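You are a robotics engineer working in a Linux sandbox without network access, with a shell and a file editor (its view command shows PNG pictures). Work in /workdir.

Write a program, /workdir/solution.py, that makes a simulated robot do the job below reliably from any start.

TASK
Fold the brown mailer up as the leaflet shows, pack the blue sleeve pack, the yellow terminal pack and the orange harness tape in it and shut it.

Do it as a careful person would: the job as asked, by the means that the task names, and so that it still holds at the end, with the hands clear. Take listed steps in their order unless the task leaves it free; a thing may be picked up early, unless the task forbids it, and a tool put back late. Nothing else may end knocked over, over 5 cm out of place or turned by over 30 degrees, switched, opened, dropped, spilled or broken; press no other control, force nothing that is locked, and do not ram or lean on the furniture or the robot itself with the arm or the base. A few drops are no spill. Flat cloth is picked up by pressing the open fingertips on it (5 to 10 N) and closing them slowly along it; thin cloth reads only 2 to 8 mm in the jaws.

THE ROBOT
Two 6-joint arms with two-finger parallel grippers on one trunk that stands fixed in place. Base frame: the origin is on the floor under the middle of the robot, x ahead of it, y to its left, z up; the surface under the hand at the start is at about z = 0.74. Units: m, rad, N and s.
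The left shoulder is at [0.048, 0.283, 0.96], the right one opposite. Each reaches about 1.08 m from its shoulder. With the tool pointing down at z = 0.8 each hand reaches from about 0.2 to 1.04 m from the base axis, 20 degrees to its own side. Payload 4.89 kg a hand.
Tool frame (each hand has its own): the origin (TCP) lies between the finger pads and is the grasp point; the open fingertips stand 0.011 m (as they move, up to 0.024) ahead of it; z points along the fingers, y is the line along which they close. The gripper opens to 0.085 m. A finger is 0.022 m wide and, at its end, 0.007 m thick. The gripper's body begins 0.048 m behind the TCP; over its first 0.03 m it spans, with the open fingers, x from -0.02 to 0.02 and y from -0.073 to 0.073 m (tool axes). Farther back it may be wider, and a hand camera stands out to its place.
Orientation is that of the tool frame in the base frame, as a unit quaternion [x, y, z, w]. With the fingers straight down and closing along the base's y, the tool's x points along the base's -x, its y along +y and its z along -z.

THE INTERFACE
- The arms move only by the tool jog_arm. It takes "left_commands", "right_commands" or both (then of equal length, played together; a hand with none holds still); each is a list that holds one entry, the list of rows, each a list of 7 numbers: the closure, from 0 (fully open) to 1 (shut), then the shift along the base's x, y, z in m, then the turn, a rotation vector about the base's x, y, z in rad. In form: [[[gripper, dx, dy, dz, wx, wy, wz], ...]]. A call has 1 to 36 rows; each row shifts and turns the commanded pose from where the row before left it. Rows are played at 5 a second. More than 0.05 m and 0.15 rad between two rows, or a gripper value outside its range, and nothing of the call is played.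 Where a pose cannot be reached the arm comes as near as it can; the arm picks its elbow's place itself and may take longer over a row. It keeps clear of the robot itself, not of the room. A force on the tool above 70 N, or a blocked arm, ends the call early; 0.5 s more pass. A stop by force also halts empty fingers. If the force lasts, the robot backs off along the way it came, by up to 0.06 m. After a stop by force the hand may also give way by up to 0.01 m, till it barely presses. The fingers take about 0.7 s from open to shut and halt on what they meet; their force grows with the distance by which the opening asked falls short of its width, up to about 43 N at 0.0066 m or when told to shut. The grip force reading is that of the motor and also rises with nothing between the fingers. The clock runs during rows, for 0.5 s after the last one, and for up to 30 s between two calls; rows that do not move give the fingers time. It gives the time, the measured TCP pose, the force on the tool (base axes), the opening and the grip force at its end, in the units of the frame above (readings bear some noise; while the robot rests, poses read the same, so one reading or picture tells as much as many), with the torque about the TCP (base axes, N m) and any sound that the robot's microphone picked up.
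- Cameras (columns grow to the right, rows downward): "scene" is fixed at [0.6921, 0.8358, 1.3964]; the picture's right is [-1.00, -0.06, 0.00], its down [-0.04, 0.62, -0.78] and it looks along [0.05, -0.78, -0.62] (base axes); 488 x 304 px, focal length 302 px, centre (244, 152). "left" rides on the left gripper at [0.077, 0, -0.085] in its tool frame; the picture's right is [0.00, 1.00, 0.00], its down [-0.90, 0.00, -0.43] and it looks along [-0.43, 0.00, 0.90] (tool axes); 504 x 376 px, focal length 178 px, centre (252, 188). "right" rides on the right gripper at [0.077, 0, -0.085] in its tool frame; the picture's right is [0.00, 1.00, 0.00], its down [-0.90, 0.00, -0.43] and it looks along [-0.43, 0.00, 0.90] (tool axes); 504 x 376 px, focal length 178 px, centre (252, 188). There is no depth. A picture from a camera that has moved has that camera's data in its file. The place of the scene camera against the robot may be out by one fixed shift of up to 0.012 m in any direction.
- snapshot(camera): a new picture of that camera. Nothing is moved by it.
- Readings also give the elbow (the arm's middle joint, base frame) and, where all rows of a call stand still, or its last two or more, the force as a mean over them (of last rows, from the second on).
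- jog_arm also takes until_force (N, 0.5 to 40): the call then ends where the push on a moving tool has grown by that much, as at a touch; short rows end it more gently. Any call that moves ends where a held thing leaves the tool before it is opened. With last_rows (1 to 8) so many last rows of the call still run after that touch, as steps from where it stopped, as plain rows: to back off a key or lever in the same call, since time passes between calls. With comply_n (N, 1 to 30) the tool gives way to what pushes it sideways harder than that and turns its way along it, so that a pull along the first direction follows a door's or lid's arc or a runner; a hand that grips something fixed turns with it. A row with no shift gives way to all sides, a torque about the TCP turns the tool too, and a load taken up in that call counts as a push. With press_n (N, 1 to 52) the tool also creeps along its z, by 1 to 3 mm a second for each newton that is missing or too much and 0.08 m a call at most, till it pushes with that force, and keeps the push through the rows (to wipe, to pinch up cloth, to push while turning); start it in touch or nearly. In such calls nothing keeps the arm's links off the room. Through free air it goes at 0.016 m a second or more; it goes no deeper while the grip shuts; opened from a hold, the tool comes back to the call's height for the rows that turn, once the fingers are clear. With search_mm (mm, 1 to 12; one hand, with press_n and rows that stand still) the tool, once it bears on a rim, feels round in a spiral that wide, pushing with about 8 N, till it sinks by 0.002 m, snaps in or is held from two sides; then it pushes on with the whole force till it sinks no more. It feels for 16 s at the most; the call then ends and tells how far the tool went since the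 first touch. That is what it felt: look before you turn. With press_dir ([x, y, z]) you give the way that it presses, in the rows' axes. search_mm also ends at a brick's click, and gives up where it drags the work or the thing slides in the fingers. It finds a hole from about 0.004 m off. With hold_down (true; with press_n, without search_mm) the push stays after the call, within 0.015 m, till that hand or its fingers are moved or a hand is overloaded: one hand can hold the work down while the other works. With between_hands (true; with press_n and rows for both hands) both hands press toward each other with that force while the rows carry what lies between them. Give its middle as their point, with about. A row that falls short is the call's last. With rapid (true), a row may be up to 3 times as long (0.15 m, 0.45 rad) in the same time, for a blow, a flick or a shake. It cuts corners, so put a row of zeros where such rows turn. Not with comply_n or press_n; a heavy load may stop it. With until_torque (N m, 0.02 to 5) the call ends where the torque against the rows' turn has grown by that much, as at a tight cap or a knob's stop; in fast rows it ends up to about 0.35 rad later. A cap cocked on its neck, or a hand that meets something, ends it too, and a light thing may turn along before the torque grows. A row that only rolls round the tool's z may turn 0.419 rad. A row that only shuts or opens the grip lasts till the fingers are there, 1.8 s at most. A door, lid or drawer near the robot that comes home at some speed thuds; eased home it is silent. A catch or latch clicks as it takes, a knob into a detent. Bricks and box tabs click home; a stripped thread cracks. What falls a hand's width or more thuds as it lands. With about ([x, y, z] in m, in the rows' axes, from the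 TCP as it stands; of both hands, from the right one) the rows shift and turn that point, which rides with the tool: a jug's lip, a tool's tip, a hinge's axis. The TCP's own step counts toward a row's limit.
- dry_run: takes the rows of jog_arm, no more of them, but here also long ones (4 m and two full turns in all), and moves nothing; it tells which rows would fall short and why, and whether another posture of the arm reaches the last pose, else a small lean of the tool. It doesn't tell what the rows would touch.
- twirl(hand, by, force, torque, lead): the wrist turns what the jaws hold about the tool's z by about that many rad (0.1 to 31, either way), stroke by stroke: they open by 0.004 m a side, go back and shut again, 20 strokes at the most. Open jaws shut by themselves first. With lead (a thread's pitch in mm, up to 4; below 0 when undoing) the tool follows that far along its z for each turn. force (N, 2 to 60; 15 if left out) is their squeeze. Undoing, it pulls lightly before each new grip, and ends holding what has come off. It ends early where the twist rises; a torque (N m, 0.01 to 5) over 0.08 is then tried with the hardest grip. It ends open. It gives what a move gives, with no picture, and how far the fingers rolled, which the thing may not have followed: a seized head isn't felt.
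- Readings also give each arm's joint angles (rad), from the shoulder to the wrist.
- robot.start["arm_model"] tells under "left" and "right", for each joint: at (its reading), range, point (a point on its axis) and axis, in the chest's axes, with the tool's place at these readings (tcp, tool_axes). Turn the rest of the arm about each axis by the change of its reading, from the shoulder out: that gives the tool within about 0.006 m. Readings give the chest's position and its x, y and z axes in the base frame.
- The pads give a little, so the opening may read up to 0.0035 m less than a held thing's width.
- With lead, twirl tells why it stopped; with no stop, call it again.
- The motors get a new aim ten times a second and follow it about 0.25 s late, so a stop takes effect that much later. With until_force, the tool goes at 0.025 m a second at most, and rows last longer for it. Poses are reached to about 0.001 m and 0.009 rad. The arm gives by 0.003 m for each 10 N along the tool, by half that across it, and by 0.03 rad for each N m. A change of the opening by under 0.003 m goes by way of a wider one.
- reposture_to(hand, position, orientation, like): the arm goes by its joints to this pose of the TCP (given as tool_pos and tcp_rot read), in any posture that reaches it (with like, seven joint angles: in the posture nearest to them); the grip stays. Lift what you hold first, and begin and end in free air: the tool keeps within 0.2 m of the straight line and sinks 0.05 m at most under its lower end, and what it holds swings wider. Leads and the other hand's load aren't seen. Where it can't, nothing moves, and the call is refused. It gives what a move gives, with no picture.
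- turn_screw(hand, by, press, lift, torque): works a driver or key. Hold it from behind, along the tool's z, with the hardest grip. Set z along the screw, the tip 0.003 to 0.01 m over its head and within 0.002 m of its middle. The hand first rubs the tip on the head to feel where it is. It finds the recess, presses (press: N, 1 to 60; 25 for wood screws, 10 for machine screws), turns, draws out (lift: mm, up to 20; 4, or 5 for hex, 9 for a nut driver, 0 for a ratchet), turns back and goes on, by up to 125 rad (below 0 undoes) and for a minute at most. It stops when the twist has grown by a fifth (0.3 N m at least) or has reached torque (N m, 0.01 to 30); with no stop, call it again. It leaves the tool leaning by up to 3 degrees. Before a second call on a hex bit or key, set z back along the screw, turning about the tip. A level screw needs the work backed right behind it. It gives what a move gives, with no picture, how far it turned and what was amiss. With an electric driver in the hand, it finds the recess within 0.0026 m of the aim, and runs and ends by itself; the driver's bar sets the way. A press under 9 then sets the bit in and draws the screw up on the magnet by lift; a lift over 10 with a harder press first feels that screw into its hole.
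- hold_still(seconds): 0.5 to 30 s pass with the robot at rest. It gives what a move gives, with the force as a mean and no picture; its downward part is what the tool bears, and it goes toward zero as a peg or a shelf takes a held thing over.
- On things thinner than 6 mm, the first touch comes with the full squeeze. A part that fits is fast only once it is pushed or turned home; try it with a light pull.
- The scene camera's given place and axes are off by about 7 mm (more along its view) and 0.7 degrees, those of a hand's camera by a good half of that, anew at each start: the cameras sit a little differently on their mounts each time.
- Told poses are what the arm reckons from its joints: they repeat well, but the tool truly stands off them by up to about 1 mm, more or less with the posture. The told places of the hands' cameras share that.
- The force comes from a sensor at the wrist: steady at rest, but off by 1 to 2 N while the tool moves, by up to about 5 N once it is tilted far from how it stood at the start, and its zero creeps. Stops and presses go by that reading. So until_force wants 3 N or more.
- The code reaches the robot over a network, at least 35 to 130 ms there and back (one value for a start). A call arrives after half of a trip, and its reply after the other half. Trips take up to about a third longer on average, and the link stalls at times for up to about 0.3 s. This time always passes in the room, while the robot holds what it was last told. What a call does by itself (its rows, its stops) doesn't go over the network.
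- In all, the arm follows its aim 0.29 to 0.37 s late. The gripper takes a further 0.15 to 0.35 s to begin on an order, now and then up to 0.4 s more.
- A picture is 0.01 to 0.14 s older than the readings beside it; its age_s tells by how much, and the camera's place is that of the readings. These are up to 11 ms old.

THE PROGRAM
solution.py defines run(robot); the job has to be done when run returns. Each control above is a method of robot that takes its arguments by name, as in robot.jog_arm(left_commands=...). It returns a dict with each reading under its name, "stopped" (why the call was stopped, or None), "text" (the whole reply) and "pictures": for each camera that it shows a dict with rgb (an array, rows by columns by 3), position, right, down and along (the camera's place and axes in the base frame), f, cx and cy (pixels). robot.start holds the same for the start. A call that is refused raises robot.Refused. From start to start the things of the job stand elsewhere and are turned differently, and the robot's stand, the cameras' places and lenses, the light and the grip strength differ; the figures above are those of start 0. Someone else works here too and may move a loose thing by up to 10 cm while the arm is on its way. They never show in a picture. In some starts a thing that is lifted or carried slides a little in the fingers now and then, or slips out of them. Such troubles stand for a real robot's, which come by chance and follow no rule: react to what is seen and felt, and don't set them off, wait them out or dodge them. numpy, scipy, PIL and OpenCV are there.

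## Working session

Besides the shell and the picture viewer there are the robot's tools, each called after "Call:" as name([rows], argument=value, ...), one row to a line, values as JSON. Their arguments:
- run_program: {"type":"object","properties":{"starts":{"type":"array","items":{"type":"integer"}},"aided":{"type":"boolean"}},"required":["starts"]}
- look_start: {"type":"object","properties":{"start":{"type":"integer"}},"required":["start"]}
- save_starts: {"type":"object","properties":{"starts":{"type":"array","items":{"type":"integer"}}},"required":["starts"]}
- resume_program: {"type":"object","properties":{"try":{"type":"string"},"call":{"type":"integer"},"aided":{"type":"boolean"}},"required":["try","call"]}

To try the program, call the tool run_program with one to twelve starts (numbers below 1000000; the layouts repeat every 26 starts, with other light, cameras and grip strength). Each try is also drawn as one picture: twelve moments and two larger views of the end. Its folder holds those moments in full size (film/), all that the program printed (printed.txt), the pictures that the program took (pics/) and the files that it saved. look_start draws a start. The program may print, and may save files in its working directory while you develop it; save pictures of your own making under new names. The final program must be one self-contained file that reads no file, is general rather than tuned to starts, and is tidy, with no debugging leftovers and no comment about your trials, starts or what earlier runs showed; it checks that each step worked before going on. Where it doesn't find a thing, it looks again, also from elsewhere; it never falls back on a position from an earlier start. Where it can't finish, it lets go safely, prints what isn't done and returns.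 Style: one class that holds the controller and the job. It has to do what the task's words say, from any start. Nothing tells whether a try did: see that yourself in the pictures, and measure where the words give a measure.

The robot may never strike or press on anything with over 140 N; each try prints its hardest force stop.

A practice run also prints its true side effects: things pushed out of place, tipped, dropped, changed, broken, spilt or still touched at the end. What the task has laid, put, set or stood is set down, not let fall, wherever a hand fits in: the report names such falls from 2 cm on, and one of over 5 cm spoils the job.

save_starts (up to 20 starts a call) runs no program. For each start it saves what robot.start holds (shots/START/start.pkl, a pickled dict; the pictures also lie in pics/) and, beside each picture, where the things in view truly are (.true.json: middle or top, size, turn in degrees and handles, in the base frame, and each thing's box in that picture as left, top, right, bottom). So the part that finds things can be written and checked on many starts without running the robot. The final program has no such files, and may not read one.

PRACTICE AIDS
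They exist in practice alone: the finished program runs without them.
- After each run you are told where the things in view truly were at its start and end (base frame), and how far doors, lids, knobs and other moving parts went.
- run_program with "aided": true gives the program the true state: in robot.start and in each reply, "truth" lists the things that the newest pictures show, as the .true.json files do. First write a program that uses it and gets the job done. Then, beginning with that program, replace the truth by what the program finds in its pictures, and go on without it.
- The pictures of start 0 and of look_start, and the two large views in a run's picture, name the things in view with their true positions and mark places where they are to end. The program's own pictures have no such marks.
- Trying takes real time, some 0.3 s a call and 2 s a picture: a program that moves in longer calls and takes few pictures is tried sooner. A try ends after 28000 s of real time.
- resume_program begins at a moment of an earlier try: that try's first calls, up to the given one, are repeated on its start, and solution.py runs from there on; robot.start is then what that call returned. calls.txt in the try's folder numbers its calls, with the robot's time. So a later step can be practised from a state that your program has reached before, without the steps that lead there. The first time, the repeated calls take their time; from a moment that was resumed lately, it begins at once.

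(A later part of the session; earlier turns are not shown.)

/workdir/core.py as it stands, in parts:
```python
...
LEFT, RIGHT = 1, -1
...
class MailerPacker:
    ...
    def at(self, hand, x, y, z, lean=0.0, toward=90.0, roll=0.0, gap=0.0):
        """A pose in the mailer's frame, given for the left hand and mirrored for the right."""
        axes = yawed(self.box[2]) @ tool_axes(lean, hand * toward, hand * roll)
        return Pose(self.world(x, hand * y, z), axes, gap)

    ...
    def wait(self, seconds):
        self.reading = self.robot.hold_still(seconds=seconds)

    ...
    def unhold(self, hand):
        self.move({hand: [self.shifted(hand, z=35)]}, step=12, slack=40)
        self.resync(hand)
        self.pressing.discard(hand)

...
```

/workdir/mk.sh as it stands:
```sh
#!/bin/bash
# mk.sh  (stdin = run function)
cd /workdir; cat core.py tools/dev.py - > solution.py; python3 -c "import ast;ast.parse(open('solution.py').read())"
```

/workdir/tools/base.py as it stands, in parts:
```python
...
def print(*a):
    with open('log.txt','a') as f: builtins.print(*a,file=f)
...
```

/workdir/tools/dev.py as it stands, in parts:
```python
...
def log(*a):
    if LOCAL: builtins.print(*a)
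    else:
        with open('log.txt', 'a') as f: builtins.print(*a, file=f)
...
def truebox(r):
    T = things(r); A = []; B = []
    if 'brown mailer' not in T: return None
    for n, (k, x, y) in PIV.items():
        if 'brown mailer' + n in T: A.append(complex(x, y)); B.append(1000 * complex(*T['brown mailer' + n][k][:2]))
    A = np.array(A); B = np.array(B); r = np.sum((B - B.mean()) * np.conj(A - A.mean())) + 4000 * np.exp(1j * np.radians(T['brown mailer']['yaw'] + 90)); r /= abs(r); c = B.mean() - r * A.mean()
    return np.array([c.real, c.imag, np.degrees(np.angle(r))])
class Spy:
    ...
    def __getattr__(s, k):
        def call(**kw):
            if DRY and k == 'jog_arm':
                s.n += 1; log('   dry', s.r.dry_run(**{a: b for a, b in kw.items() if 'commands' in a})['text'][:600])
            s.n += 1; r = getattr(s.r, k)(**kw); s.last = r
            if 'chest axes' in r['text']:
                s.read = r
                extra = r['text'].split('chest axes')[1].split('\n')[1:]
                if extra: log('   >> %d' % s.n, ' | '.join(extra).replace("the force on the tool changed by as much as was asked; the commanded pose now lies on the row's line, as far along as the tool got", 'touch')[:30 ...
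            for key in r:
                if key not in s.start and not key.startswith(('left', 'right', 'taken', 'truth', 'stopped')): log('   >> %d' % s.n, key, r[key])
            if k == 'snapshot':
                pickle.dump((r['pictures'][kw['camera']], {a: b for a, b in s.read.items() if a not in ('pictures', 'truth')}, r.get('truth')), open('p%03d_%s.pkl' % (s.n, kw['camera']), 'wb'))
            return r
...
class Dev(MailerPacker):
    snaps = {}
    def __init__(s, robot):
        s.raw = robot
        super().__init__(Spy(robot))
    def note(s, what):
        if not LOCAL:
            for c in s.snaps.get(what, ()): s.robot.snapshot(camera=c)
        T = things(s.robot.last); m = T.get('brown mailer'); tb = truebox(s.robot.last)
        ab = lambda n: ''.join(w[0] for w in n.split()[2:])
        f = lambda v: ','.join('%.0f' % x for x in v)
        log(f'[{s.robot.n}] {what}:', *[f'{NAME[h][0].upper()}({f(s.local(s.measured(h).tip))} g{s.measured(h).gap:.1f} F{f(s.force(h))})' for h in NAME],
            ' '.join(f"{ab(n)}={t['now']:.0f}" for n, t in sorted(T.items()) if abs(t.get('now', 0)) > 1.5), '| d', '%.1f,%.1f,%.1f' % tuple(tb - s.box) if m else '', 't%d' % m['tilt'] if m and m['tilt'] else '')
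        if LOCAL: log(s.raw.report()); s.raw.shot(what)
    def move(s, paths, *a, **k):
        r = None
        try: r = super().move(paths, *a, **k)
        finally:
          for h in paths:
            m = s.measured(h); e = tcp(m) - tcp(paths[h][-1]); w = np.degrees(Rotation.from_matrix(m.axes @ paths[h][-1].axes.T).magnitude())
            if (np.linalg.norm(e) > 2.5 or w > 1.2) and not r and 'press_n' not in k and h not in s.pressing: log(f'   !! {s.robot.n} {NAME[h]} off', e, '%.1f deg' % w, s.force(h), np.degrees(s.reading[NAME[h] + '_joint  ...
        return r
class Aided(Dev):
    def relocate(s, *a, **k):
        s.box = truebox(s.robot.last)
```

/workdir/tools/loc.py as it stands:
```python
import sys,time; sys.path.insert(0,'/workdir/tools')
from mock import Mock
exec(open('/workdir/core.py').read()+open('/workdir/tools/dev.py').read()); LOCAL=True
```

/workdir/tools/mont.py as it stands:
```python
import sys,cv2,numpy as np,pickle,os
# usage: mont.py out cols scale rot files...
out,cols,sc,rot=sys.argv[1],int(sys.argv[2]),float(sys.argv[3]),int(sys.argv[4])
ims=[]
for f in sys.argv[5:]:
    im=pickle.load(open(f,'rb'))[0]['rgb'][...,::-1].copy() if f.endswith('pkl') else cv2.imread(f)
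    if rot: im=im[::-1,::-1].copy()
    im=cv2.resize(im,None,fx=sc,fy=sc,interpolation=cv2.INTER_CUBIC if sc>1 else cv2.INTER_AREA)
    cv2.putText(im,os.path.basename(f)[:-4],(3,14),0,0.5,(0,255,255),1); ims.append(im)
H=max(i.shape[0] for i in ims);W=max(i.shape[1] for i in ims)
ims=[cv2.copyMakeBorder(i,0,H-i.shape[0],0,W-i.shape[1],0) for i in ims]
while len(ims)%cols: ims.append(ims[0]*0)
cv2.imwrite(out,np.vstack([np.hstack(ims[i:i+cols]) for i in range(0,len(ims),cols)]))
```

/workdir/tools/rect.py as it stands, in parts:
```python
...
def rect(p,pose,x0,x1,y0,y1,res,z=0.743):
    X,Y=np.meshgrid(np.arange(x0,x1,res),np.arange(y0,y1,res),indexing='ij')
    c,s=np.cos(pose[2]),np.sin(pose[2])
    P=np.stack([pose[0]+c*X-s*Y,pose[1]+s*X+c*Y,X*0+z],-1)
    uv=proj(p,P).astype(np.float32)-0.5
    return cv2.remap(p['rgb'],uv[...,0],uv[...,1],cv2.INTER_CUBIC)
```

```bash
cd /workdir; R=runs/011_start17; ls $R $R/pics| tr '\n' ' '; python3 tools/mont.py v/a.png 3 1 0 $R/p0{15,16,24,25,27,28,31,32}*.pkl $R/p019*
```

```text
runs/011_start17: calls.txt film film.png log.txt p007_scene.pkl p015_left.pkl p016_right.pkl p019_scene.pkl p024_left.pkl p025_right.pkl p027_left.pkl p028_right.pkl p031_left.pkl p032_right.pkl pics printed.txt solution.py  runs/011_start17/pics: 046_scene.json 046_scene.png 057_left.json 057_left.png 058_right.json 058_right.png 062_scene.json 062_scene.png 068_left.json 068_left.png 069_right.json 069_right.png 072_left.json 072_left.png 073_right.json 073_right.png 076_left.json 076_left.png 077_right.json 077_right.png 
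```

View /workdir/v/a.png

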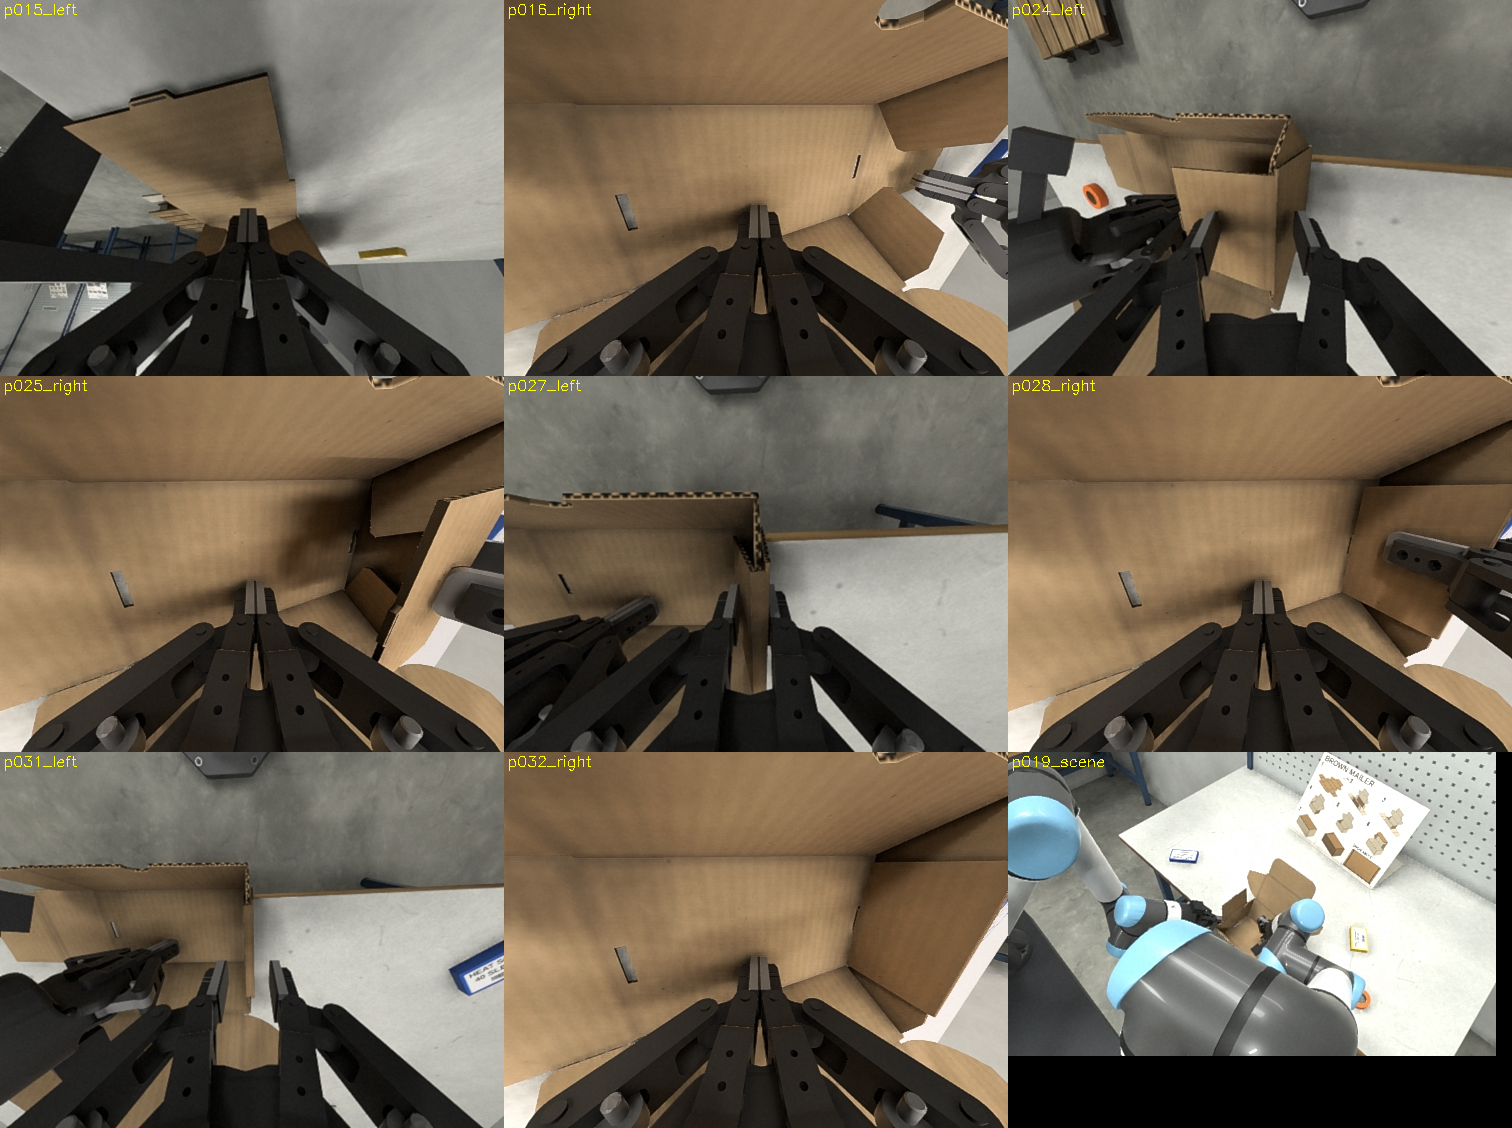

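```bash
cd /workdir; tail -8 runs/011_start17/calls.txt; python3 - <<'E'
import pickle
print(pickle.load(open('runs/011_start17/p027_left.pkl','rb'))[1]['text'])
s=open('tools/dev.py').read()
s=s.replace("extra = r['text'].split('chest axes')[1].split('\\n')[1:]","extra = [l for l in r['text'].split('\\n') if l.strip() and not l.startswith(('left_', 'right_', 'chest', 't:'))]")
open('tools/dev.py','w').write(s)
E
./mk.sh <<'E'
def run(robot):
    j=Aided(robot); j.relocate(); b=LEFT; j.note('start')
    j.snaps={k:('right',) for k in ('sq','pressed','rel')}
    try:
        for g in (14,10,6,0):
            j.move({b:[j.at(b,-8,90.5,32,gap=g)]*4}); j.note('g%d'%g)
        j.move({b:[j.at(b,-8,90,32,gap=30)]*3+[j.at(b,-8,90,95,gap=30),j.at(b,-8,88,95),j.at(b,-8,88,95),j.at(b,-8,88,82)]}); j.note('sq')
        j.move({b:[j.at(b,-8,88,70)]},step=1,until_force=3); j.note('top')
        for f in (5,10,20,30):
            j.move({b:[j.aim[b]]*6},press_n=f); j.note('press%d'%f)
        j.unhold(b); j.note('pressed')
        def push(x,z): return j.at(b,x,60,z,42,160,-20)
        j.move({b:[j.at(b,-60,90,140),push(-110,110),push(-100,50)]})
        for x in (-80,-74,-70,-66,-63,-60):
            j.move({b:[push(x,50)]*3},step=3); j.note('x%d'%x)
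        j.move({b:[push(-100,50)]*3},step=5); j.note('rel')
    except Failed as e: log(e); j.note('failed')
E
```

```text
50 135.6 s snapshot
51 140.5 s jog_arm
52 140.6 s snapshot
53 140.7 s snapshot
54 142.3 s jog_arm
55 145.7 s jog_arm
56 145.8 s snapshot
57 146.0 s snapshot
t: 140.5
left_tool_pos: [0.5997, 0.0645, 0.7965]
left_tcp_rot: [0.018, 1.0, -0.002, -0.003]
left_force: [-0.1, -6.9, 0.0]
left_ft_torque: [-0.32, 0.04, 0.03]
left_grip_width: 0.018
left_grip_force: 6.6
left_joint angles: [0.372, 0.62, 0.0, 1.702, 2.316, 1.566, 0.335]
left_elbow: [0.2869, 0.3241, 1.306]
right_tool_pos: [0.627, -0.0443, 0.7638]
right_tcp_rot: [0.016, 0.975, 0.221, 0.006]
right_force: [-1.1, -1.4, 25.6]
right_still pressing with: 25
right_ft_torque: [0.34, 0.06, 0.01]
right_grip_width: 0.0
right_grip_force: 21.7
right_joint angles: [0.234, 0.707, 0.0, 1.792, 2.63, 1.143, 0.295]
right_elbow: [0.3271, -0.3491, 1.2832]
left joints allow a turn about the tool's z of: [3.316, -2.618]
chest position: [-0.0004, -0.0, 0.9599]
chest axes: [[1.0, 0.0, 0.0006], [0.0, 1.0, 0.0001], [-0.0006, -0.0001, 1.0]]
```

Call:
resume_program(try="011_start17", call=51, aided=true)

```text
start 17: the program ran to its end; ended at 182 s after 22 calls; force stops 0; side effects: kit box is still touched; picture: runs/012_start17/film.png
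truly, at the start (base frame, m): brown mailer middle [0.696, -0.021, 0.741], turned -89.0 degrees; blue sleeve pack middle [0.676, 0.415, 0.748], turned 129.0 degrees; brown mailer inside top [0.7, -0.02, 0.743], turned -89.0 degrees; yellow terminal pack middle [0.832, -0.243, 0.748], turned 36.0 degrees; orange harness tape middle [0.677, -0.351, 0.748], turned 63.0 degrees; brown mailer left inner wall middle [0.692, 0.185, 0.741], turned to -0.0 degrees (shut 90.0, open 0.0); brown mailer right inner wall middle [0.7, -0.226, 0.741], turned to -0.0 degrees (shut 90.0, open 0.0); brown mailer left wall top middle [0.693, 0.147, 0.741], turned to -0.0 degrees (shut 90.0, open 0.0); brown mailer left outer wall middle [0.693, 0.108, 0.741], turned to -0.0 degrees (shut 90.0, open 0.0); brown mailer right wall top middle [0.699, -0.188, 0.741], turned to -0.0 degrees (shut 90.0, open 0.0); brown mailer left front ear middle [0.608, 0.09, 0.741], turned to -0.0 degrees (shut 90.0, open 0.0); brown mailer left back ear middle [0.779, 0.094, 0.741], turned to 0.0 degrees (shut 90.0, open 0.0); brown mailer right outer wall middle [0.698, -0.149, 0.741], turned to -0.0 degrees (shut 90.0, open 0.0); brown mailer right front ear middle [0.613, -0.135, 0.741], turned to -0.0 degrees (shut 90.0, open 0.0); brown mailer left lid wing middle [0.865, 0.091, 0.741], turned to 0.0 degrees (shut 90.0, open 0.0); brown mailer right back ear middle [0.784, -0.132, 0.741], turned to 0.0 degrees (shut 90.0, open 0.0)
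truly, at the end (base frame, m): brown mailer middle [0.605, -0.021, 0.741], turned -92.0 degrees; blue sleeve pack middle [0.676, 0.415, 0.748], turned 129.0 degrees; brown mailer inside top [0.609, -0.022, 0.743], turned -92.0 degrees; yellow terminal pack middle [0.832, -0.243, 0.748], turned 36.0 degrees; orange harness tape middle [0.677, -0.351, 0.748], turned 63.0 degrees; brown mailer back wall middle [0.673, -0.024, 0.773], turned to 63.8 degrees (shut 90.0, open 0.0); brown mailer front wall middle [0.545, -0.019, 0.776], turned to 75.8 degrees (shut 90.0, open 0.0); brown mailer left front ear middle [0.571, 0.076, 0.78], turned to 74.0 degrees (shut 90.0, open 0.0); brown mailer right back ear middle [0.668, -0.137, 0.772], turned to -0.0 degrees (shut 90.0, open 0.0); brown mailer right outer wall middle [0.6, -0.15, 0.742], turned to 0.2 degrees (shut 90.0, open 0.0); brown mailer lid middle [0.71, -0.025, 0.85], turned to 0.4 degrees (shut 90.0, open 0.0); brown mailer left back ear middle [0.656, 0.073, 0.782], turned to 72.7 degrees (shut 90.0, open 0.0); brown mailer right front ear middle [0.541, -0.132, 0.774], turned to 0.0 degrees (shut 90.0, open 0.0); brown mailer left inner wall middle [0.61, 0.091, 0.812], turned to 65.0 degrees (shut 90.0, open 0.0); brown mailer left outer wall middle [0.61, 0.097, 0.766], turned to 44.0 degrees (shut 90.0, open 0.0); brown mailer left wall top middle [0.611, 0.123, 0.794], turned to 46.2 degrees (shut 90.0, open 0.0)
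truly, parts that move: brown mailer left inner wall turns from 90 (shut) to 0 (open) degrees: -0 at the start, -0 to 109.6 on the way, 65 at the end; brown mailer right inner wall turns from 90 (shut) to 0 (open) degrees: -0 at the start, -0 to -0 on the way, -0 at the end; brown mailer left wall top turns from 90 (shut) to 0 (open) degrees: -0 at the start, -0 to 82.9 on the way, 46.2 at the end; brown mailer left outer wall turns from 90 (shut) to 0 (open) degrees: -0 at the start, -0 to 95.7 on the way, 44 at the end; brown mailer right wall top turns from 90 (shut) to 0 (open) degrees: -0 at the start, -0 to 0.3 on the way, 0.3 at the end; brown mailer left front ear turns from 90 (shut) to 0 (open) degrees: -0 at the start, -0 to 135.2 on the way, 74 at the end; brown mailer left back ear turns from 90 (shut) to 0 (open) degrees: 0 at the start, 0 to 130.9 on the way, 72.7 at the end; brown mailer right outer wall turns from 90 (shut) to 0 (open) degrees: -0 at the start, -0 to 0.2 on the way, 0.2 at the end
```

```bash
cd /workdir; cat $(ls -d runs/* | tail -1)/log.txt
```

```text
[0] start: L(-8,87,32 g18.0 F-0,-7,0) R(23,-10,2 g0.0 F-1,-1,26) bw=64 fw=66 lbe=89 lfe=89 liw=85 low=89 lwt=83 | d 0.0,0.0,0.0 
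   >> 1 left joints allow a turn about the tool's z of: [3.316, -2.618]
[1] g14: L(-8,88,32 g16.5 F-1,-12,1) R(23,-10,2 g0.0 F-0,1,25) bw=64 fw=66 lbe=89 lfe=89 liw=91 low=89 lwt=79 | d 0.2,1.2,0.0 
   >> 2 left joints allow a turn about the tool's z of: [3.316, -2.618]
[2] g10: L(-8,90,33 g11.9 F-1,-6,1) R(23,-10,2 g0.0 F0,2,25) bw=64 fw=66 lbe=89 lfe=89 liw=105 low=89 lwt=71 | d 0.4,1.6,-0.3 
   >> 3 left joints allow a turn about the tool's z of: [3.316, -2.618]
[3] g6: L(-8,92,33 g9.3 F1,-3,3) R(23,-10,2 g0.0 F0,2,25) bw=64 fw=66 lbe=89 lfe=89 liw=109 low=90 lwt=71 | d 0.4,1.6,-0.3 
   >> 4 left joints allow a turn about the tool's z of: [3.316, -2.618]
[4] g0: L(-8,92,33 g9.3 F-2,-2,5) R(23,-10,2 g0.0 F0,2,25) bw=64 fw=66 lbe=89 lfe=89 liw=110 low=90 lwt=70 | d 0.4,1.6,-0.3 
   >> 5 left joints allow a turn about the tool's z of: [3.316, -2.618]
[6] sq: L(-8,90,81 g0.0 F0,1,-1) R(23,-10,2 g0.0 F-0,1,26) bw=64 fw=66 lbe=89 lfe=89 liw=109 low=90 lwt=70 | d 0.4,1.6,-0.3 
   >> 7 left joints allow a turn about the tool's z of: [3.316, -2.618] | stopped in row 10 (left hand): touch
[7] top: L(-8,90,75 g0.0 F0,1,-0) R(23,-10,2 g0.0 F0,1,25) bw=64 fw=66 lbe=89 lfe=89 liw=109 low=90 lwt=70 | d 0.4,1.6,-0.3 
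   >> 8 left joints allow a turn about the tool's z of: [3.316, -2.618]
[8] press5: L(-8,90,75 g0.0 F0,1,6) R(23,-10,2 g0.0 F0,1,25) bw=64 fw=66 lbe=89 lfe=89 liw=109 low=90 lwt=70 | d 0.4,1.6,-0.3 
   >> 9 left joints allow a turn about the tool's z of: [3.316, -2.618]
[9] press10: L(-8,90,75 g0.0 F-0,1,10) R(23,-10,2 g0.0 F0,1,25) bw=64 fw=66 lbe=89 lfe=89 liw=109 low=90 lwt=70 | d 0.4,1.4,-0.3 
   >> 10 left joints allow a turn about the tool's z of: [3.316, -2.618]
[10] press20: L(-8,90,75 g0.0 F-3,2,19) R(23,-10,2 g0.0 F1,1,24) bw=64 fw=66 lbe=89 lfe=89 liw=109 low=90 lwt=70 | d 0.4,1.4,-0.3 
   >> 11 left joints allow a turn about the tool's z of: [3.316, -2.618]
[11] press30: L(-8,90,75 g0.0 F-8,2,30) R(23,-10,2 g0.0 F2,1,24) bw=64 fw=66 lbe=89 lfe=89 liw=109 low=90 lwt=70 | d 0.4,1.4,-0.3 
   >> 12 left joints allow a turn about the tool's z of: [3.316, -2.618]
   !! 12 left off [  0.1   0.4 -12.6] 0.2 deg [ 0.3  0.9 -1. ] [ 21.  30.   0.  95. 125.  91.  19.]
[13] pressed: L(-8,91,97 g0.0 F0,1,-1) R(23,-10,2 g0.0 F0,1,25) bw=64 fw=66 lbe=89 lfe=89 liw=109 low=90 lwt=70 | d 0.4,1.4,-0.3 
   >> 14 left joints allow a turn about the tool's z of: [3.142, -2.967]
   >> 15 left joints allow a turn about the tool's z of: [3.142, -2.967]
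[15] x-80: L(-80,60,49 g0.0 F-1,0,-3) R(23,-10,2 g0.0 F0,0,25) bw=64 fw=72 lbe=73 lfe=74 liw=65 low=51 lwt=46 | d 0.4,1.4,-0.3 
   >> 16 left joints allow a turn about the tool's z of: [3.142, -2.967]
[16] x-74: L(-74,60,50 g0.0 F-2,0,-2) R(23,-10,2 g0.0 F0,0,26) bw=64 fw=77 lbe=73 lfe=74 liw=65 low=47 lwt=46 | d 0.4,1.4,-0.3 
   >> 17 left joints allow a turn about the tool's z of: [3.142, -2.967]
[17] x-70: L(-70,59,49 g0.0 F-2,-0,-2) R(23,-10,2 g0.0 F0,0,25) bw=64 fw=81 lbe=73 lfe=77 liw=65 low=45 lwt=46 | d 0.4,1.4,-0.3 
   >> 18 left joints allow a turn about the tool's z of: [3.142, -2.967]
[18] x-66: L(-67,59,50 g0.0 F-2,-0,-3) R(23,-10,2 g0.0 F0,0,25) bw=64 fw=84 lbe=73 lfe=80 liw=65 low=44 lwt=46 | d 0.4,1.4,-0.3 
   >> 19 left joints allow a turn about the tool's z of: [3.142, -2.967]
[19] x-63: L(-63,60,50 g0.0 F-2,0,-2) R(23,-10,2 g0.0 F0,0,25) bw=64 fw=88 lbe=73 lfe=83 liw=65 low=44 lwt=46 | d 0.4,1.4,-0.3 
   >> 20 left joints allow a turn about the tool's z of: [3.142, -2.967]
[20] x-60: L(-60,59,50 g0.0 F-3,0,-3) R(23,-10,2 g0.0 F0,0,25) bw=64 fw=90 lbe=73 lfe=86 liw=65 low=44 lwt=46 | d 0.4,1.4,-0.3 
   >> 21 left joints allow a turn about the tool's z of: [3.142, -2.967]
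[22] rel: L(-99,59,50 g0.0 F-0,0,-3) R(23,-10,2 g0.0 F0,0,25) bw=64 fw=76 lbe=73 lfe=74 liw=65 low=44 lwt=46 | d 0.4,1.4,-0.3 
```

```bash
cd /workdir; sed -i "s/('left_', 'right_', 'chest', 't:')/('left_', 'right_', 'chest', 't:', 'left joints', 'right joints')/" tools/dev.py; ls runs/012_start17; python3 - <<'E'
import pickle,cv2,numpy as np,glob
def L(f): return pickle.load(open(f,'rb'))
def crop(f,x0,y0,w,h,s): return cv2.resize(L(f)[0]['rgb'][y0:y0+h,x0:x0+w,::-1],None,fx=s,fy=s,interpolation=cv2.INTER_CUBIC)
a=crop('runs/011_start17/p015_left.pkl',100,50,100,100,5)
b=crop('runs/011_start17/p016_right.pkl',80,160,100,100,5)
c=crop('runs/011_start17/p025_right.pkl',340,170,100,100,5)
d=crop('runs/011_start17/p028_right.pkl',300,120,100,100,5)
e=crop('runs/011_start17/p032_right.pkl',300,120,100,100,5)
f=crop('runs/011_start17/p016_right.pkl',300,120,100,100,5)
cv2.imwrite('v/a.png',np.vstack([np.hstack([a,b,c]),np.hstack([d,e,f])]))
for t in L('runs/011_start17/p032_right.pkl')[2]:
    if 'left' in t['name']: print({k:v for k,v in t.items() if k not in('box','moves','shut_open')})
E
```

```text
calls.txt
film
film.png
log.txt
p006_right.pkl
p013_right.pkl
p022_right.pkl
pics
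printed.txt
solution.py
{'name': 'brown mailer left wall top', 'centre': [0.608, 0.068, 0.814], 'axis': [1.0, -0.03, 0.0], 'pivot': [0.608, 0.071, 0.812], 'now': 69.7}
{'name': 'brown mailer left inner wall', 'centre': [0.608, 0.064, 0.78], 'handles': [[0.608, 0.063, 0.753]], 'axis': [1.0, -0.03, 0.0], 'pivot': [0.608, 0.065, 0.815], 'now': 109.0}
{'name': 'brown mailer left outer wall', 'centre': [0.608, 0.071, 0.777], 'axis': [1.0, -0.03, 0.0], 'pivot': [0.608, 0.071, 0.741], 'now': 89.6}
{'name': 'brown mailer left front ear', 'centre': [0.564, 0.069, 0.782], 'handles': [[0.581, 0.069, 0.785]], 'axis': [0.4, -0.01, -0.92], 'pivot': [0.542, 0.07, 0.775], 'now': 89.3}
{'name': 'brown mailer left back ear', 'centre': [0.654, 0.066, 0.782], 'handles': [[0.637, 0.067, 0.786]], 'axis': [0.44, -0.01, 0.9], 'pivot': [0.675, 0.065, 0.774], 'now': 89.3}
{'name': 'brown mailer left lid wing', 'centre': [0.713, 0.082, 0.849], 'handles': [[0.717, 0.11, 0.858]], 'axis': [0.43, -0.01, 0.9], 'pivot': [0.712, 0.056, 0.849], 'now': 0.2}
```

View /workdir/v/a.png

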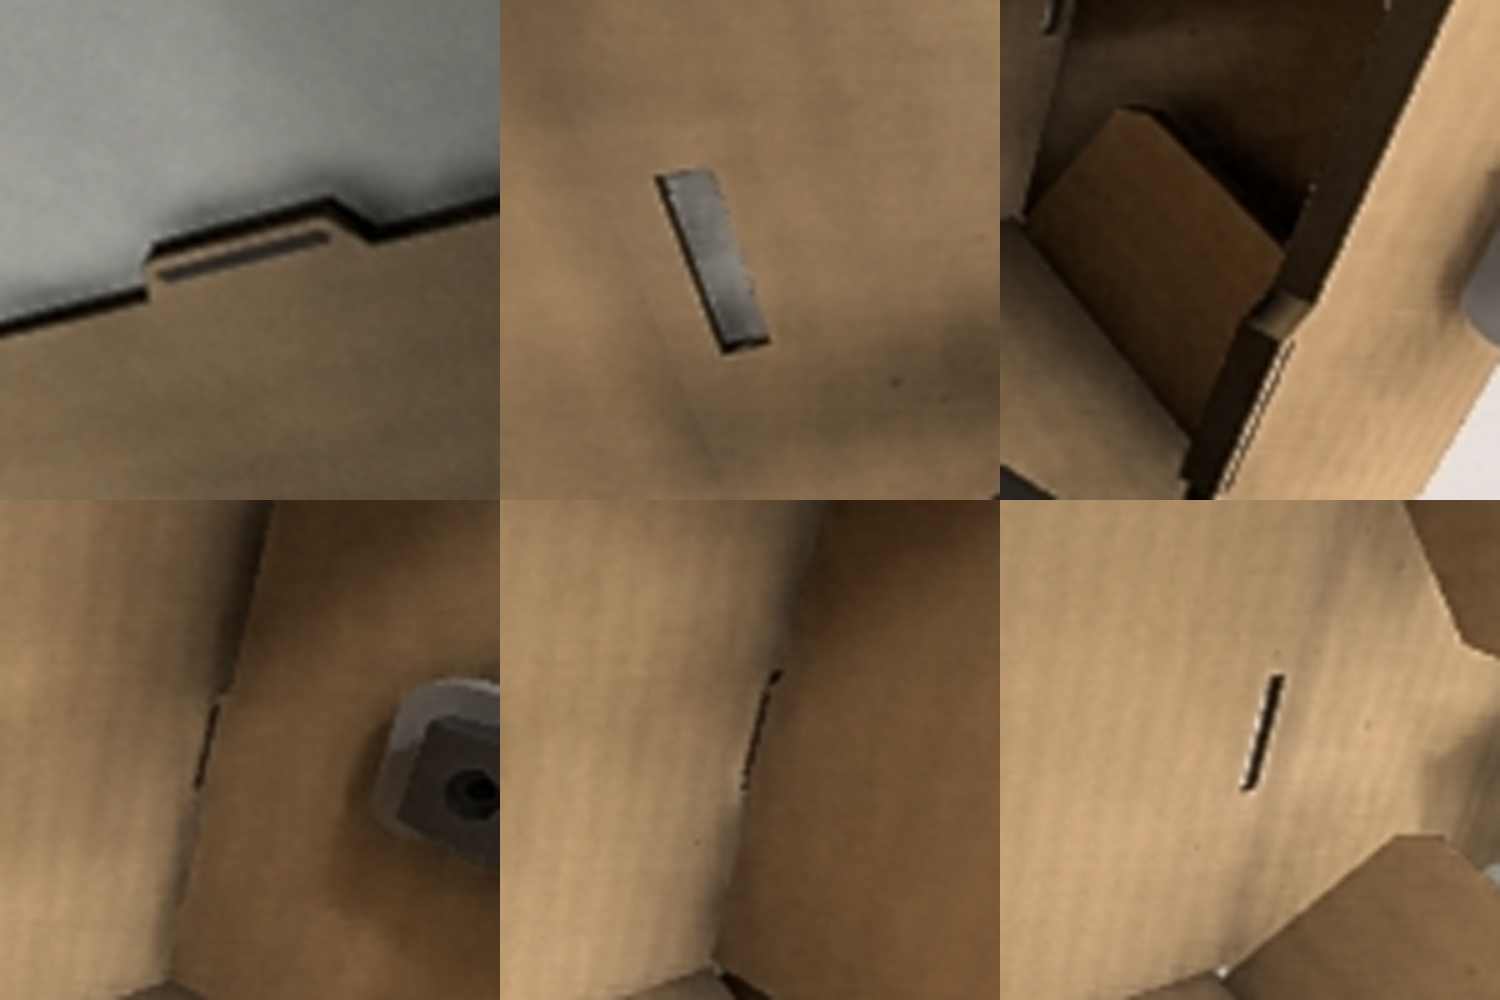

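```bash
cd /workdir; ls runs/009_start17/*.pkl runs/003_start0/*.pkl | tr '\n' ' '; python3 - <<'E'
exec(open('/workdir/tools/loc.py').read())
from rect import rect,proj
def L(f): return pickle.load(open(f,'rb'))
ims=[]
for f,y0,y1 in (('runs/011_start17/p016_right.pkl',-105,-75),('runs/009_start17/p042_right.pkl',-105,-75),('runs/011_start17/p016_right.pkl',75,105),('runs/011_start17/p032_right.pkl',75,105),('runs/012_start17/p013_right.pkl',75,105),('runs/011_start17/p015_left.pkl',160,255)):
    p,r,t=L(f); b=truebox({'truth':t}); 
    if b is None: b=np.array([604.5,-22,-1.7])
    im=rect(p,(b[0]/1000,b[1]/1000,np.radians(b[2])),-0.06,0.06,y0/1000,y1/1000-1e-6,1/6000)[...,::-1].astype(float)
    im=np.clip((im/cv2.GaussianBlur(im,(0,0),40)-1)*500+140,0,255).astype(np.uint8)
    for y in range(y0,y1,5): cv2.line(im,((y-y0)*6,0),((y-y0)*6,20 if y%10==0 else 10),(0,0,255))
    ims.append(im)
cv2.imwrite('v/a.png',np.hstack(ims))
E
```

```text
runs/003_start0/blank0.pkl runs/003_start0/blank1.pkl runs/003_start0/blank2.pkl runs/003_start0/blank3.pkl runs/003_start0/blank4.pkl runs/003_start0/blank5.pkl runs/003_start0/blank6.pkl runs/003_start0/grip0.pkl runs/003_start0/grip0r.pkl runs/003_start0/grip1.pkl runs/003_start0/grip2.pkl runs/003_start0/grip3.pkl runs/003_start0/grip3s.pkl runs/003_start0/leaf0.pkl runs/003_start0/leaf1.pkl runs/003_start0/leaf2.pkl runs/003_start0/leaf3.pkl runs/003_start0/leaf4.pkl runs/003_start0/leaf5.pkl runs/003_start0/leaf6.pkl runs/009_start17/p009_scene.pkl runs/009_start17/p011_scene.pkl runs/009_start17/p023_scene.pkl runs/009_start17/p032_scene.pkl runs/009_start17/p040_scene.pkl runs/009_start17/p041_left.pkl runs/009_start17/p042_right.pkl runs/009_start17/p045_scene.pkl runs/009_start17/p050_scene.pkl runs/009_start17/p051_left.pkl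 runs/009_start17/p052_right.pkl runs/009_start17/p054_scene.pkl runs/009_start17/p057_scene.pkl runs/009_start17/p058_left.pkl runs/009_start17/p059_right.pkl 
```

View /workdir/v/a.png

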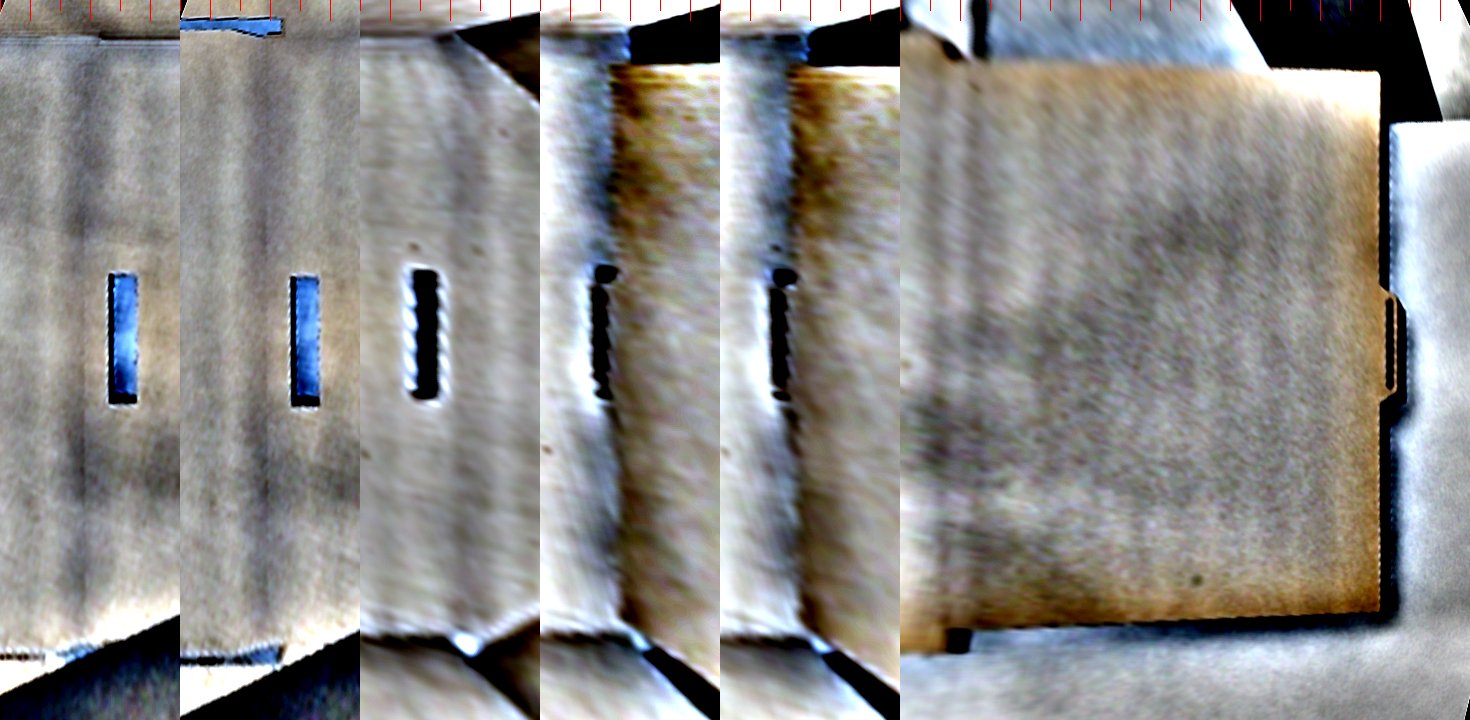

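```bash
cd /workdir; python3 - <<'E'
s=open('tools/dev.py').read()
s=s.replace("""f"{ab(n)}={t['now']:.0f}" for""","""f"{ab(n)}={t['now']:.{1 if ab(n) in s.fine else 0}f}" for""").replace("    snaps = {}","    snaps = {}; fine = ()")
open('tools/dev.py','w').write(s)
E
./mk.sh <<'E'
def run(robot):
    j=Aided(robot); j.relocate(); b=LEFT; a=RIGHT; j.fine=('liw','low','lwt'); j.note('start')
    j.snaps={k:('right',) for k in ('off','pressed')}
    try:
        j.move({b:[j.at(b,-8,88,100,roll=-90)]*2+[j.at(b,-8,88,79,roll=-90)]})
        j.move({b:[j.aim[b]]*8},press_n=15,hold_down=True); j.note('press')
        j.unhold(a)
        def p(y): return j.at(a,0,-y,20,50,90,0)
        j.move({a:[p(40),p(70)]},step=10)
        for y in (76,78,80,81,82,83,84):
            j.move({a:[p(y)]*3}); j.note('y%d'%y)
        j.move({a:[p(60)]*3}); j.note('off')
        j.unhold(b); j.note('pressed')
        j.wait(20); j.note('20s')
    except Failed as e: log(e); j.note('failed')
E
```

```text
(no output)
```

Call:
resume_program(try="011_start17", call=55, aided=true)

```text
start 17: the program ran to its end; ended at 190 s after 16 calls; force stops 0; side effects: none; picture: runs/013_start17/film.png
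truly, at the start (base frame, m): brown mailer middle [0.696, -0.021, 0.741], turned -89.0 degrees; blue sleeve pack middle [0.676, 0.415, 0.748], turned 129.0 degrees; brown mailer inside top [0.7, -0.02, 0.743], turned -89.0 degrees; yellow terminal pack middle [0.832, -0.243, 0.748], turned 36.0 degrees; orange harness tape middle [0.677, -0.351, 0.748], turned 63.0 degrees; brown mailer left inner wall middle [0.692, 0.185, 0.741], turned to -0.0 degrees (shut 90.0, open 0.0); brown mailer right inner wall middle [0.7, -0.226, 0.741], turned to -0.0 degrees (shut 90.0, open 0.0); brown mailer left wall top middle [0.693, 0.147, 0.741], turned to -0.0 degrees (shut 90.0, open 0.0); brown mailer left outer wall middle [0.693, 0.108, 0.741], turned to -0.0 degrees (shut 90.0, open 0.0); brown mailer right wall top middle [0.699, -0.188, 0.741], turned to -0.0 degrees (shut 90.0, open 0.0); brown mailer left front ear middle [0.608, 0.09, 0.741], turned to -0.0 degrees (shut 90.0, open 0.0); brown mailer left back ear middle [0.779, 0.094, 0.741], turned to 0.0 degrees (shut 90.0, open 0.0); brown mailer right outer wall middle [0.698, -0.149, 0.741], turned to -0.0 degrees (shut 90.0, open 0.0); brown mailer right front ear middle [0.613, -0.135, 0.741], turned to -0.0 degrees (shut 90.0, open 0.0); brown mailer left lid wing middle [0.865, 0.091, 0.741], turned to 0.0 degrees (shut 90.0, open 0.0); brown mailer right back ear middle [0.784, -0.132, 0.741], turned to 0.0 degrees (shut 90.0, open 0.0)
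truly, at the end (base frame, m): brown mailer middle [0.606, -0.023, 0.741], turned -92.0 degrees; brown mailer inside top [0.61, -0.023, 0.743], turned -92.0 degrees; yellow terminal pack middle [0.832, -0.243, 0.748], turned 36.0 degrees; orange harness tape middle [0.677, -0.351, 0.748], turned 63.0 degrees; brown mailer left inner wall middle [0.609, 0.064, 0.78], turned to 108.1 degrees (shut 90.0, open 0.0); brown mailer left outer wall middle [0.609, 0.071, 0.777], turned to 89.5 degrees (shut 90.0, open 0.0); brown mailer left wall top middle [0.609, 0.068, 0.814], turned to 70.2 degrees (shut 90.0, open 0.0); brown mailer left front ear middle [0.565, 0.069, 0.782], turned to 89.2 degrees (shut 90.0, open 0.0); brown mailer left back ear middle [0.655, 0.066, 0.782], turned to 89.2 degrees (shut 90.0, open 0.0); brown mailer front wall middle [0.54, -0.02, 0.774], turned to 66.3 degrees (shut 90.0, open 0.0); brown mailer back wall middle [0.673, -0.025, 0.774], turned to 63.8 degrees (shut 90.0, open 0.0); brown mailer left lid wing middle [0.714, 0.082, 0.85], turned to 0.2 degrees (shut 90.0, open 0.0); brown mailer lid middle [0.71, -0.026, 0.85], turned to 0.4 degrees (shut 90.0, open 0.0); brown mailer right front ear middle [0.537, -0.133, 0.773], turned to 0.0 degrees (shut 90.0, open 0.0); brown mailer right outer wall middle [0.601, -0.152, 0.742], turned to 0.0 degrees (shut 90.0, open 0.0); brown mailer tuck flap middle [0.745, -0.028, 0.924], turned to 1.3 degrees (shut 90.0, open 0.0)
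truly, parts that move: brown mailer left inner wall turns from 90 (shut) to 0 (open) degrees: -0 at the start, -0 to 109.1 on the way, 108.1 at the end; brown mailer right inner wall turns from 90 (shut) to 0 (open) degrees: -0 at the start, -0 to -0 on the way, -0 at the end; brown mailer left wall top turns from 90 (shut) to 0 (open) degrees: -0 at the start, -0 to 82.9 on the way, 70.2 at the end; brown mailer left outer wall turns from 90 (shut) to 0 (open) degrees: -0 at the start, -0 to 89.7 on the way, 89.5 at the end; brown mailer right wall top turns from 90 (shut) to 0 (open) degrees: -0 at the start, -0 to -0 on the way, -0 at the end; brown mailer left front ear turns from 90 (shut) to 0 (open) degrees: -0 at the start, -0 to 89.4 on the way, 89.2 at the end; brown mailer left back ear turns from 90 (shut) to 0 (open) degrees: 0 at the start, 0 to 89.4 on the way, 89.2 at the end; brown mailer right outer wall turns from 90 (shut) to 0 (open) degrees: -0 at the start, -0 to 0.1 on the way, 0 at the end
```

```bash
cd /workdir; cat $(ls -d runs/* | tail -1)/log.txt
```

```text
[0] start: L(-8,90,109 g30.4 F0,0,-1) R(22,-10,2 g0.0 F-0,-1,25) bw=64 fw=66 lbe=89 lfe=89 liw=109.0 low=89.6 lwt=69.7 | d 0.0,0.0,0.0 
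[2] press: L(-9,88,75 g0.0 F-6,2,16) R(23,-10,2 g0.0 F1,-0,24) bw=64 fw=66 lbe=89 lfe=89 liw=108.9 low=89.7 lwt=69.8 | d 0.0,0.0,0.0 
   !! 3 right off [ -3.1   0.  -12. ] 0.8 deg [ 0.5 -0.9 -0.8] [ 14.  38.   0. 103. 147.  66.  17.]
[5] y76: L(-8,88,75 g0.0 F-3,2,15) R(1,76,20 g0.0 F0,-2,-1) bw=64 fw=66 lbe=89 lfe=89 liw=108.1 low=89.7 lwt=70.4 | d 0.5,-0.1,-0.1 
[6] y78: L(-8,88,75 g0.0 F-3,2,15) R(-0,77,21 g0.0 F1,-2,-1) bw=64 fw=66 lbe=89 lfe=89 liw=108.0 low=89.7 lwt=70.4 | d 0.5,-0.1,-0.1 
[7] y80: L(-8,88,75 g0.0 F-3,2,15) R(0,80,20 g0.0 F1,-2,-1) bw=64 fw=66 lbe=89 lfe=89 liw=108.0 low=89.7 lwt=70.4 | d 0.5,-0.1,-0.1 
[8] y81: L(-8,88,75 g0.0 F-2,2,15) R(0,81,21 g0.0 F1,-2,-1) bw=64 fw=66 lbe=89 lfe=89 liw=107.9 low=89.7 lwt=70.5 | d 0.5,-0.1,-0.1 
[9] y82: L(-8,88,75 g0.0 F-3,2,15) R(0,81,21 g0.0 F0,-3,-1) bw=64 fw=66 lbe=89 lfe=89 liw=108.3 low=89.6 lwt=70.0 | d 0.5,-0.1,-0.1 
[10] y83: L(-8,88,75 g0.0 F-3,3,15) R(0,82,21 g0.0 F1,-5,0) bw=64 fw=66 lbe=89 lfe=89 liw=108.3 low=89.6 lwt=70.1 | d 0.5,-0.1,-0.1 
[11] y84: L(-8,88,75 g0.0 F-3,3,16) R(0,82,21 g0.0 F1,-6,0) bw=64 fw=66 lbe=89 lfe=89 liw=108.3 low=89.6 lwt=70.1 | d 0.5,-0.1,-0.1 
[13] off: L(-8,88,75 g0.0 F-3,3,16) R(0,60,20 g0.0 F1,-1,-1) bw=64 fw=66 lbe=89 lfe=89 liw=107.7 low=89.6 lwt=70.6 | d 0.6,-0.2,0.0 
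   !! 14 left off [ 0.8  0.  -5.6] 0.1 deg [ 0.3  0.4 -0.4] [ 21.  29.   0.  95. 124.  90. -70.]
[15] pressed: L(-8,88,104 g0.0 F0,0,-0) R(0,60,20 g0.0 F1,-2,-1) bw=64 fw=66 lbe=89 lfe=89 liw=108.1 low=89.5 lwt=70.2 | d 0.6,-0.2,0.0 
[16] 20s: L(-8,88,104 g0.0 F0,1,-0) R(0,60,20 g0.0 F1,-1,-1) bw=64 fw=66 lbe=89 lfe=89 liw=108.1 low=89.5 lwt=70.2 | d 0.6,-0.2,0.0 
```

```bash
cd /workdir; python3 tools/mont.py v/a.png 1 3 0 runs/013_start17/p015_right.pkl
```

```text
(no output)
```

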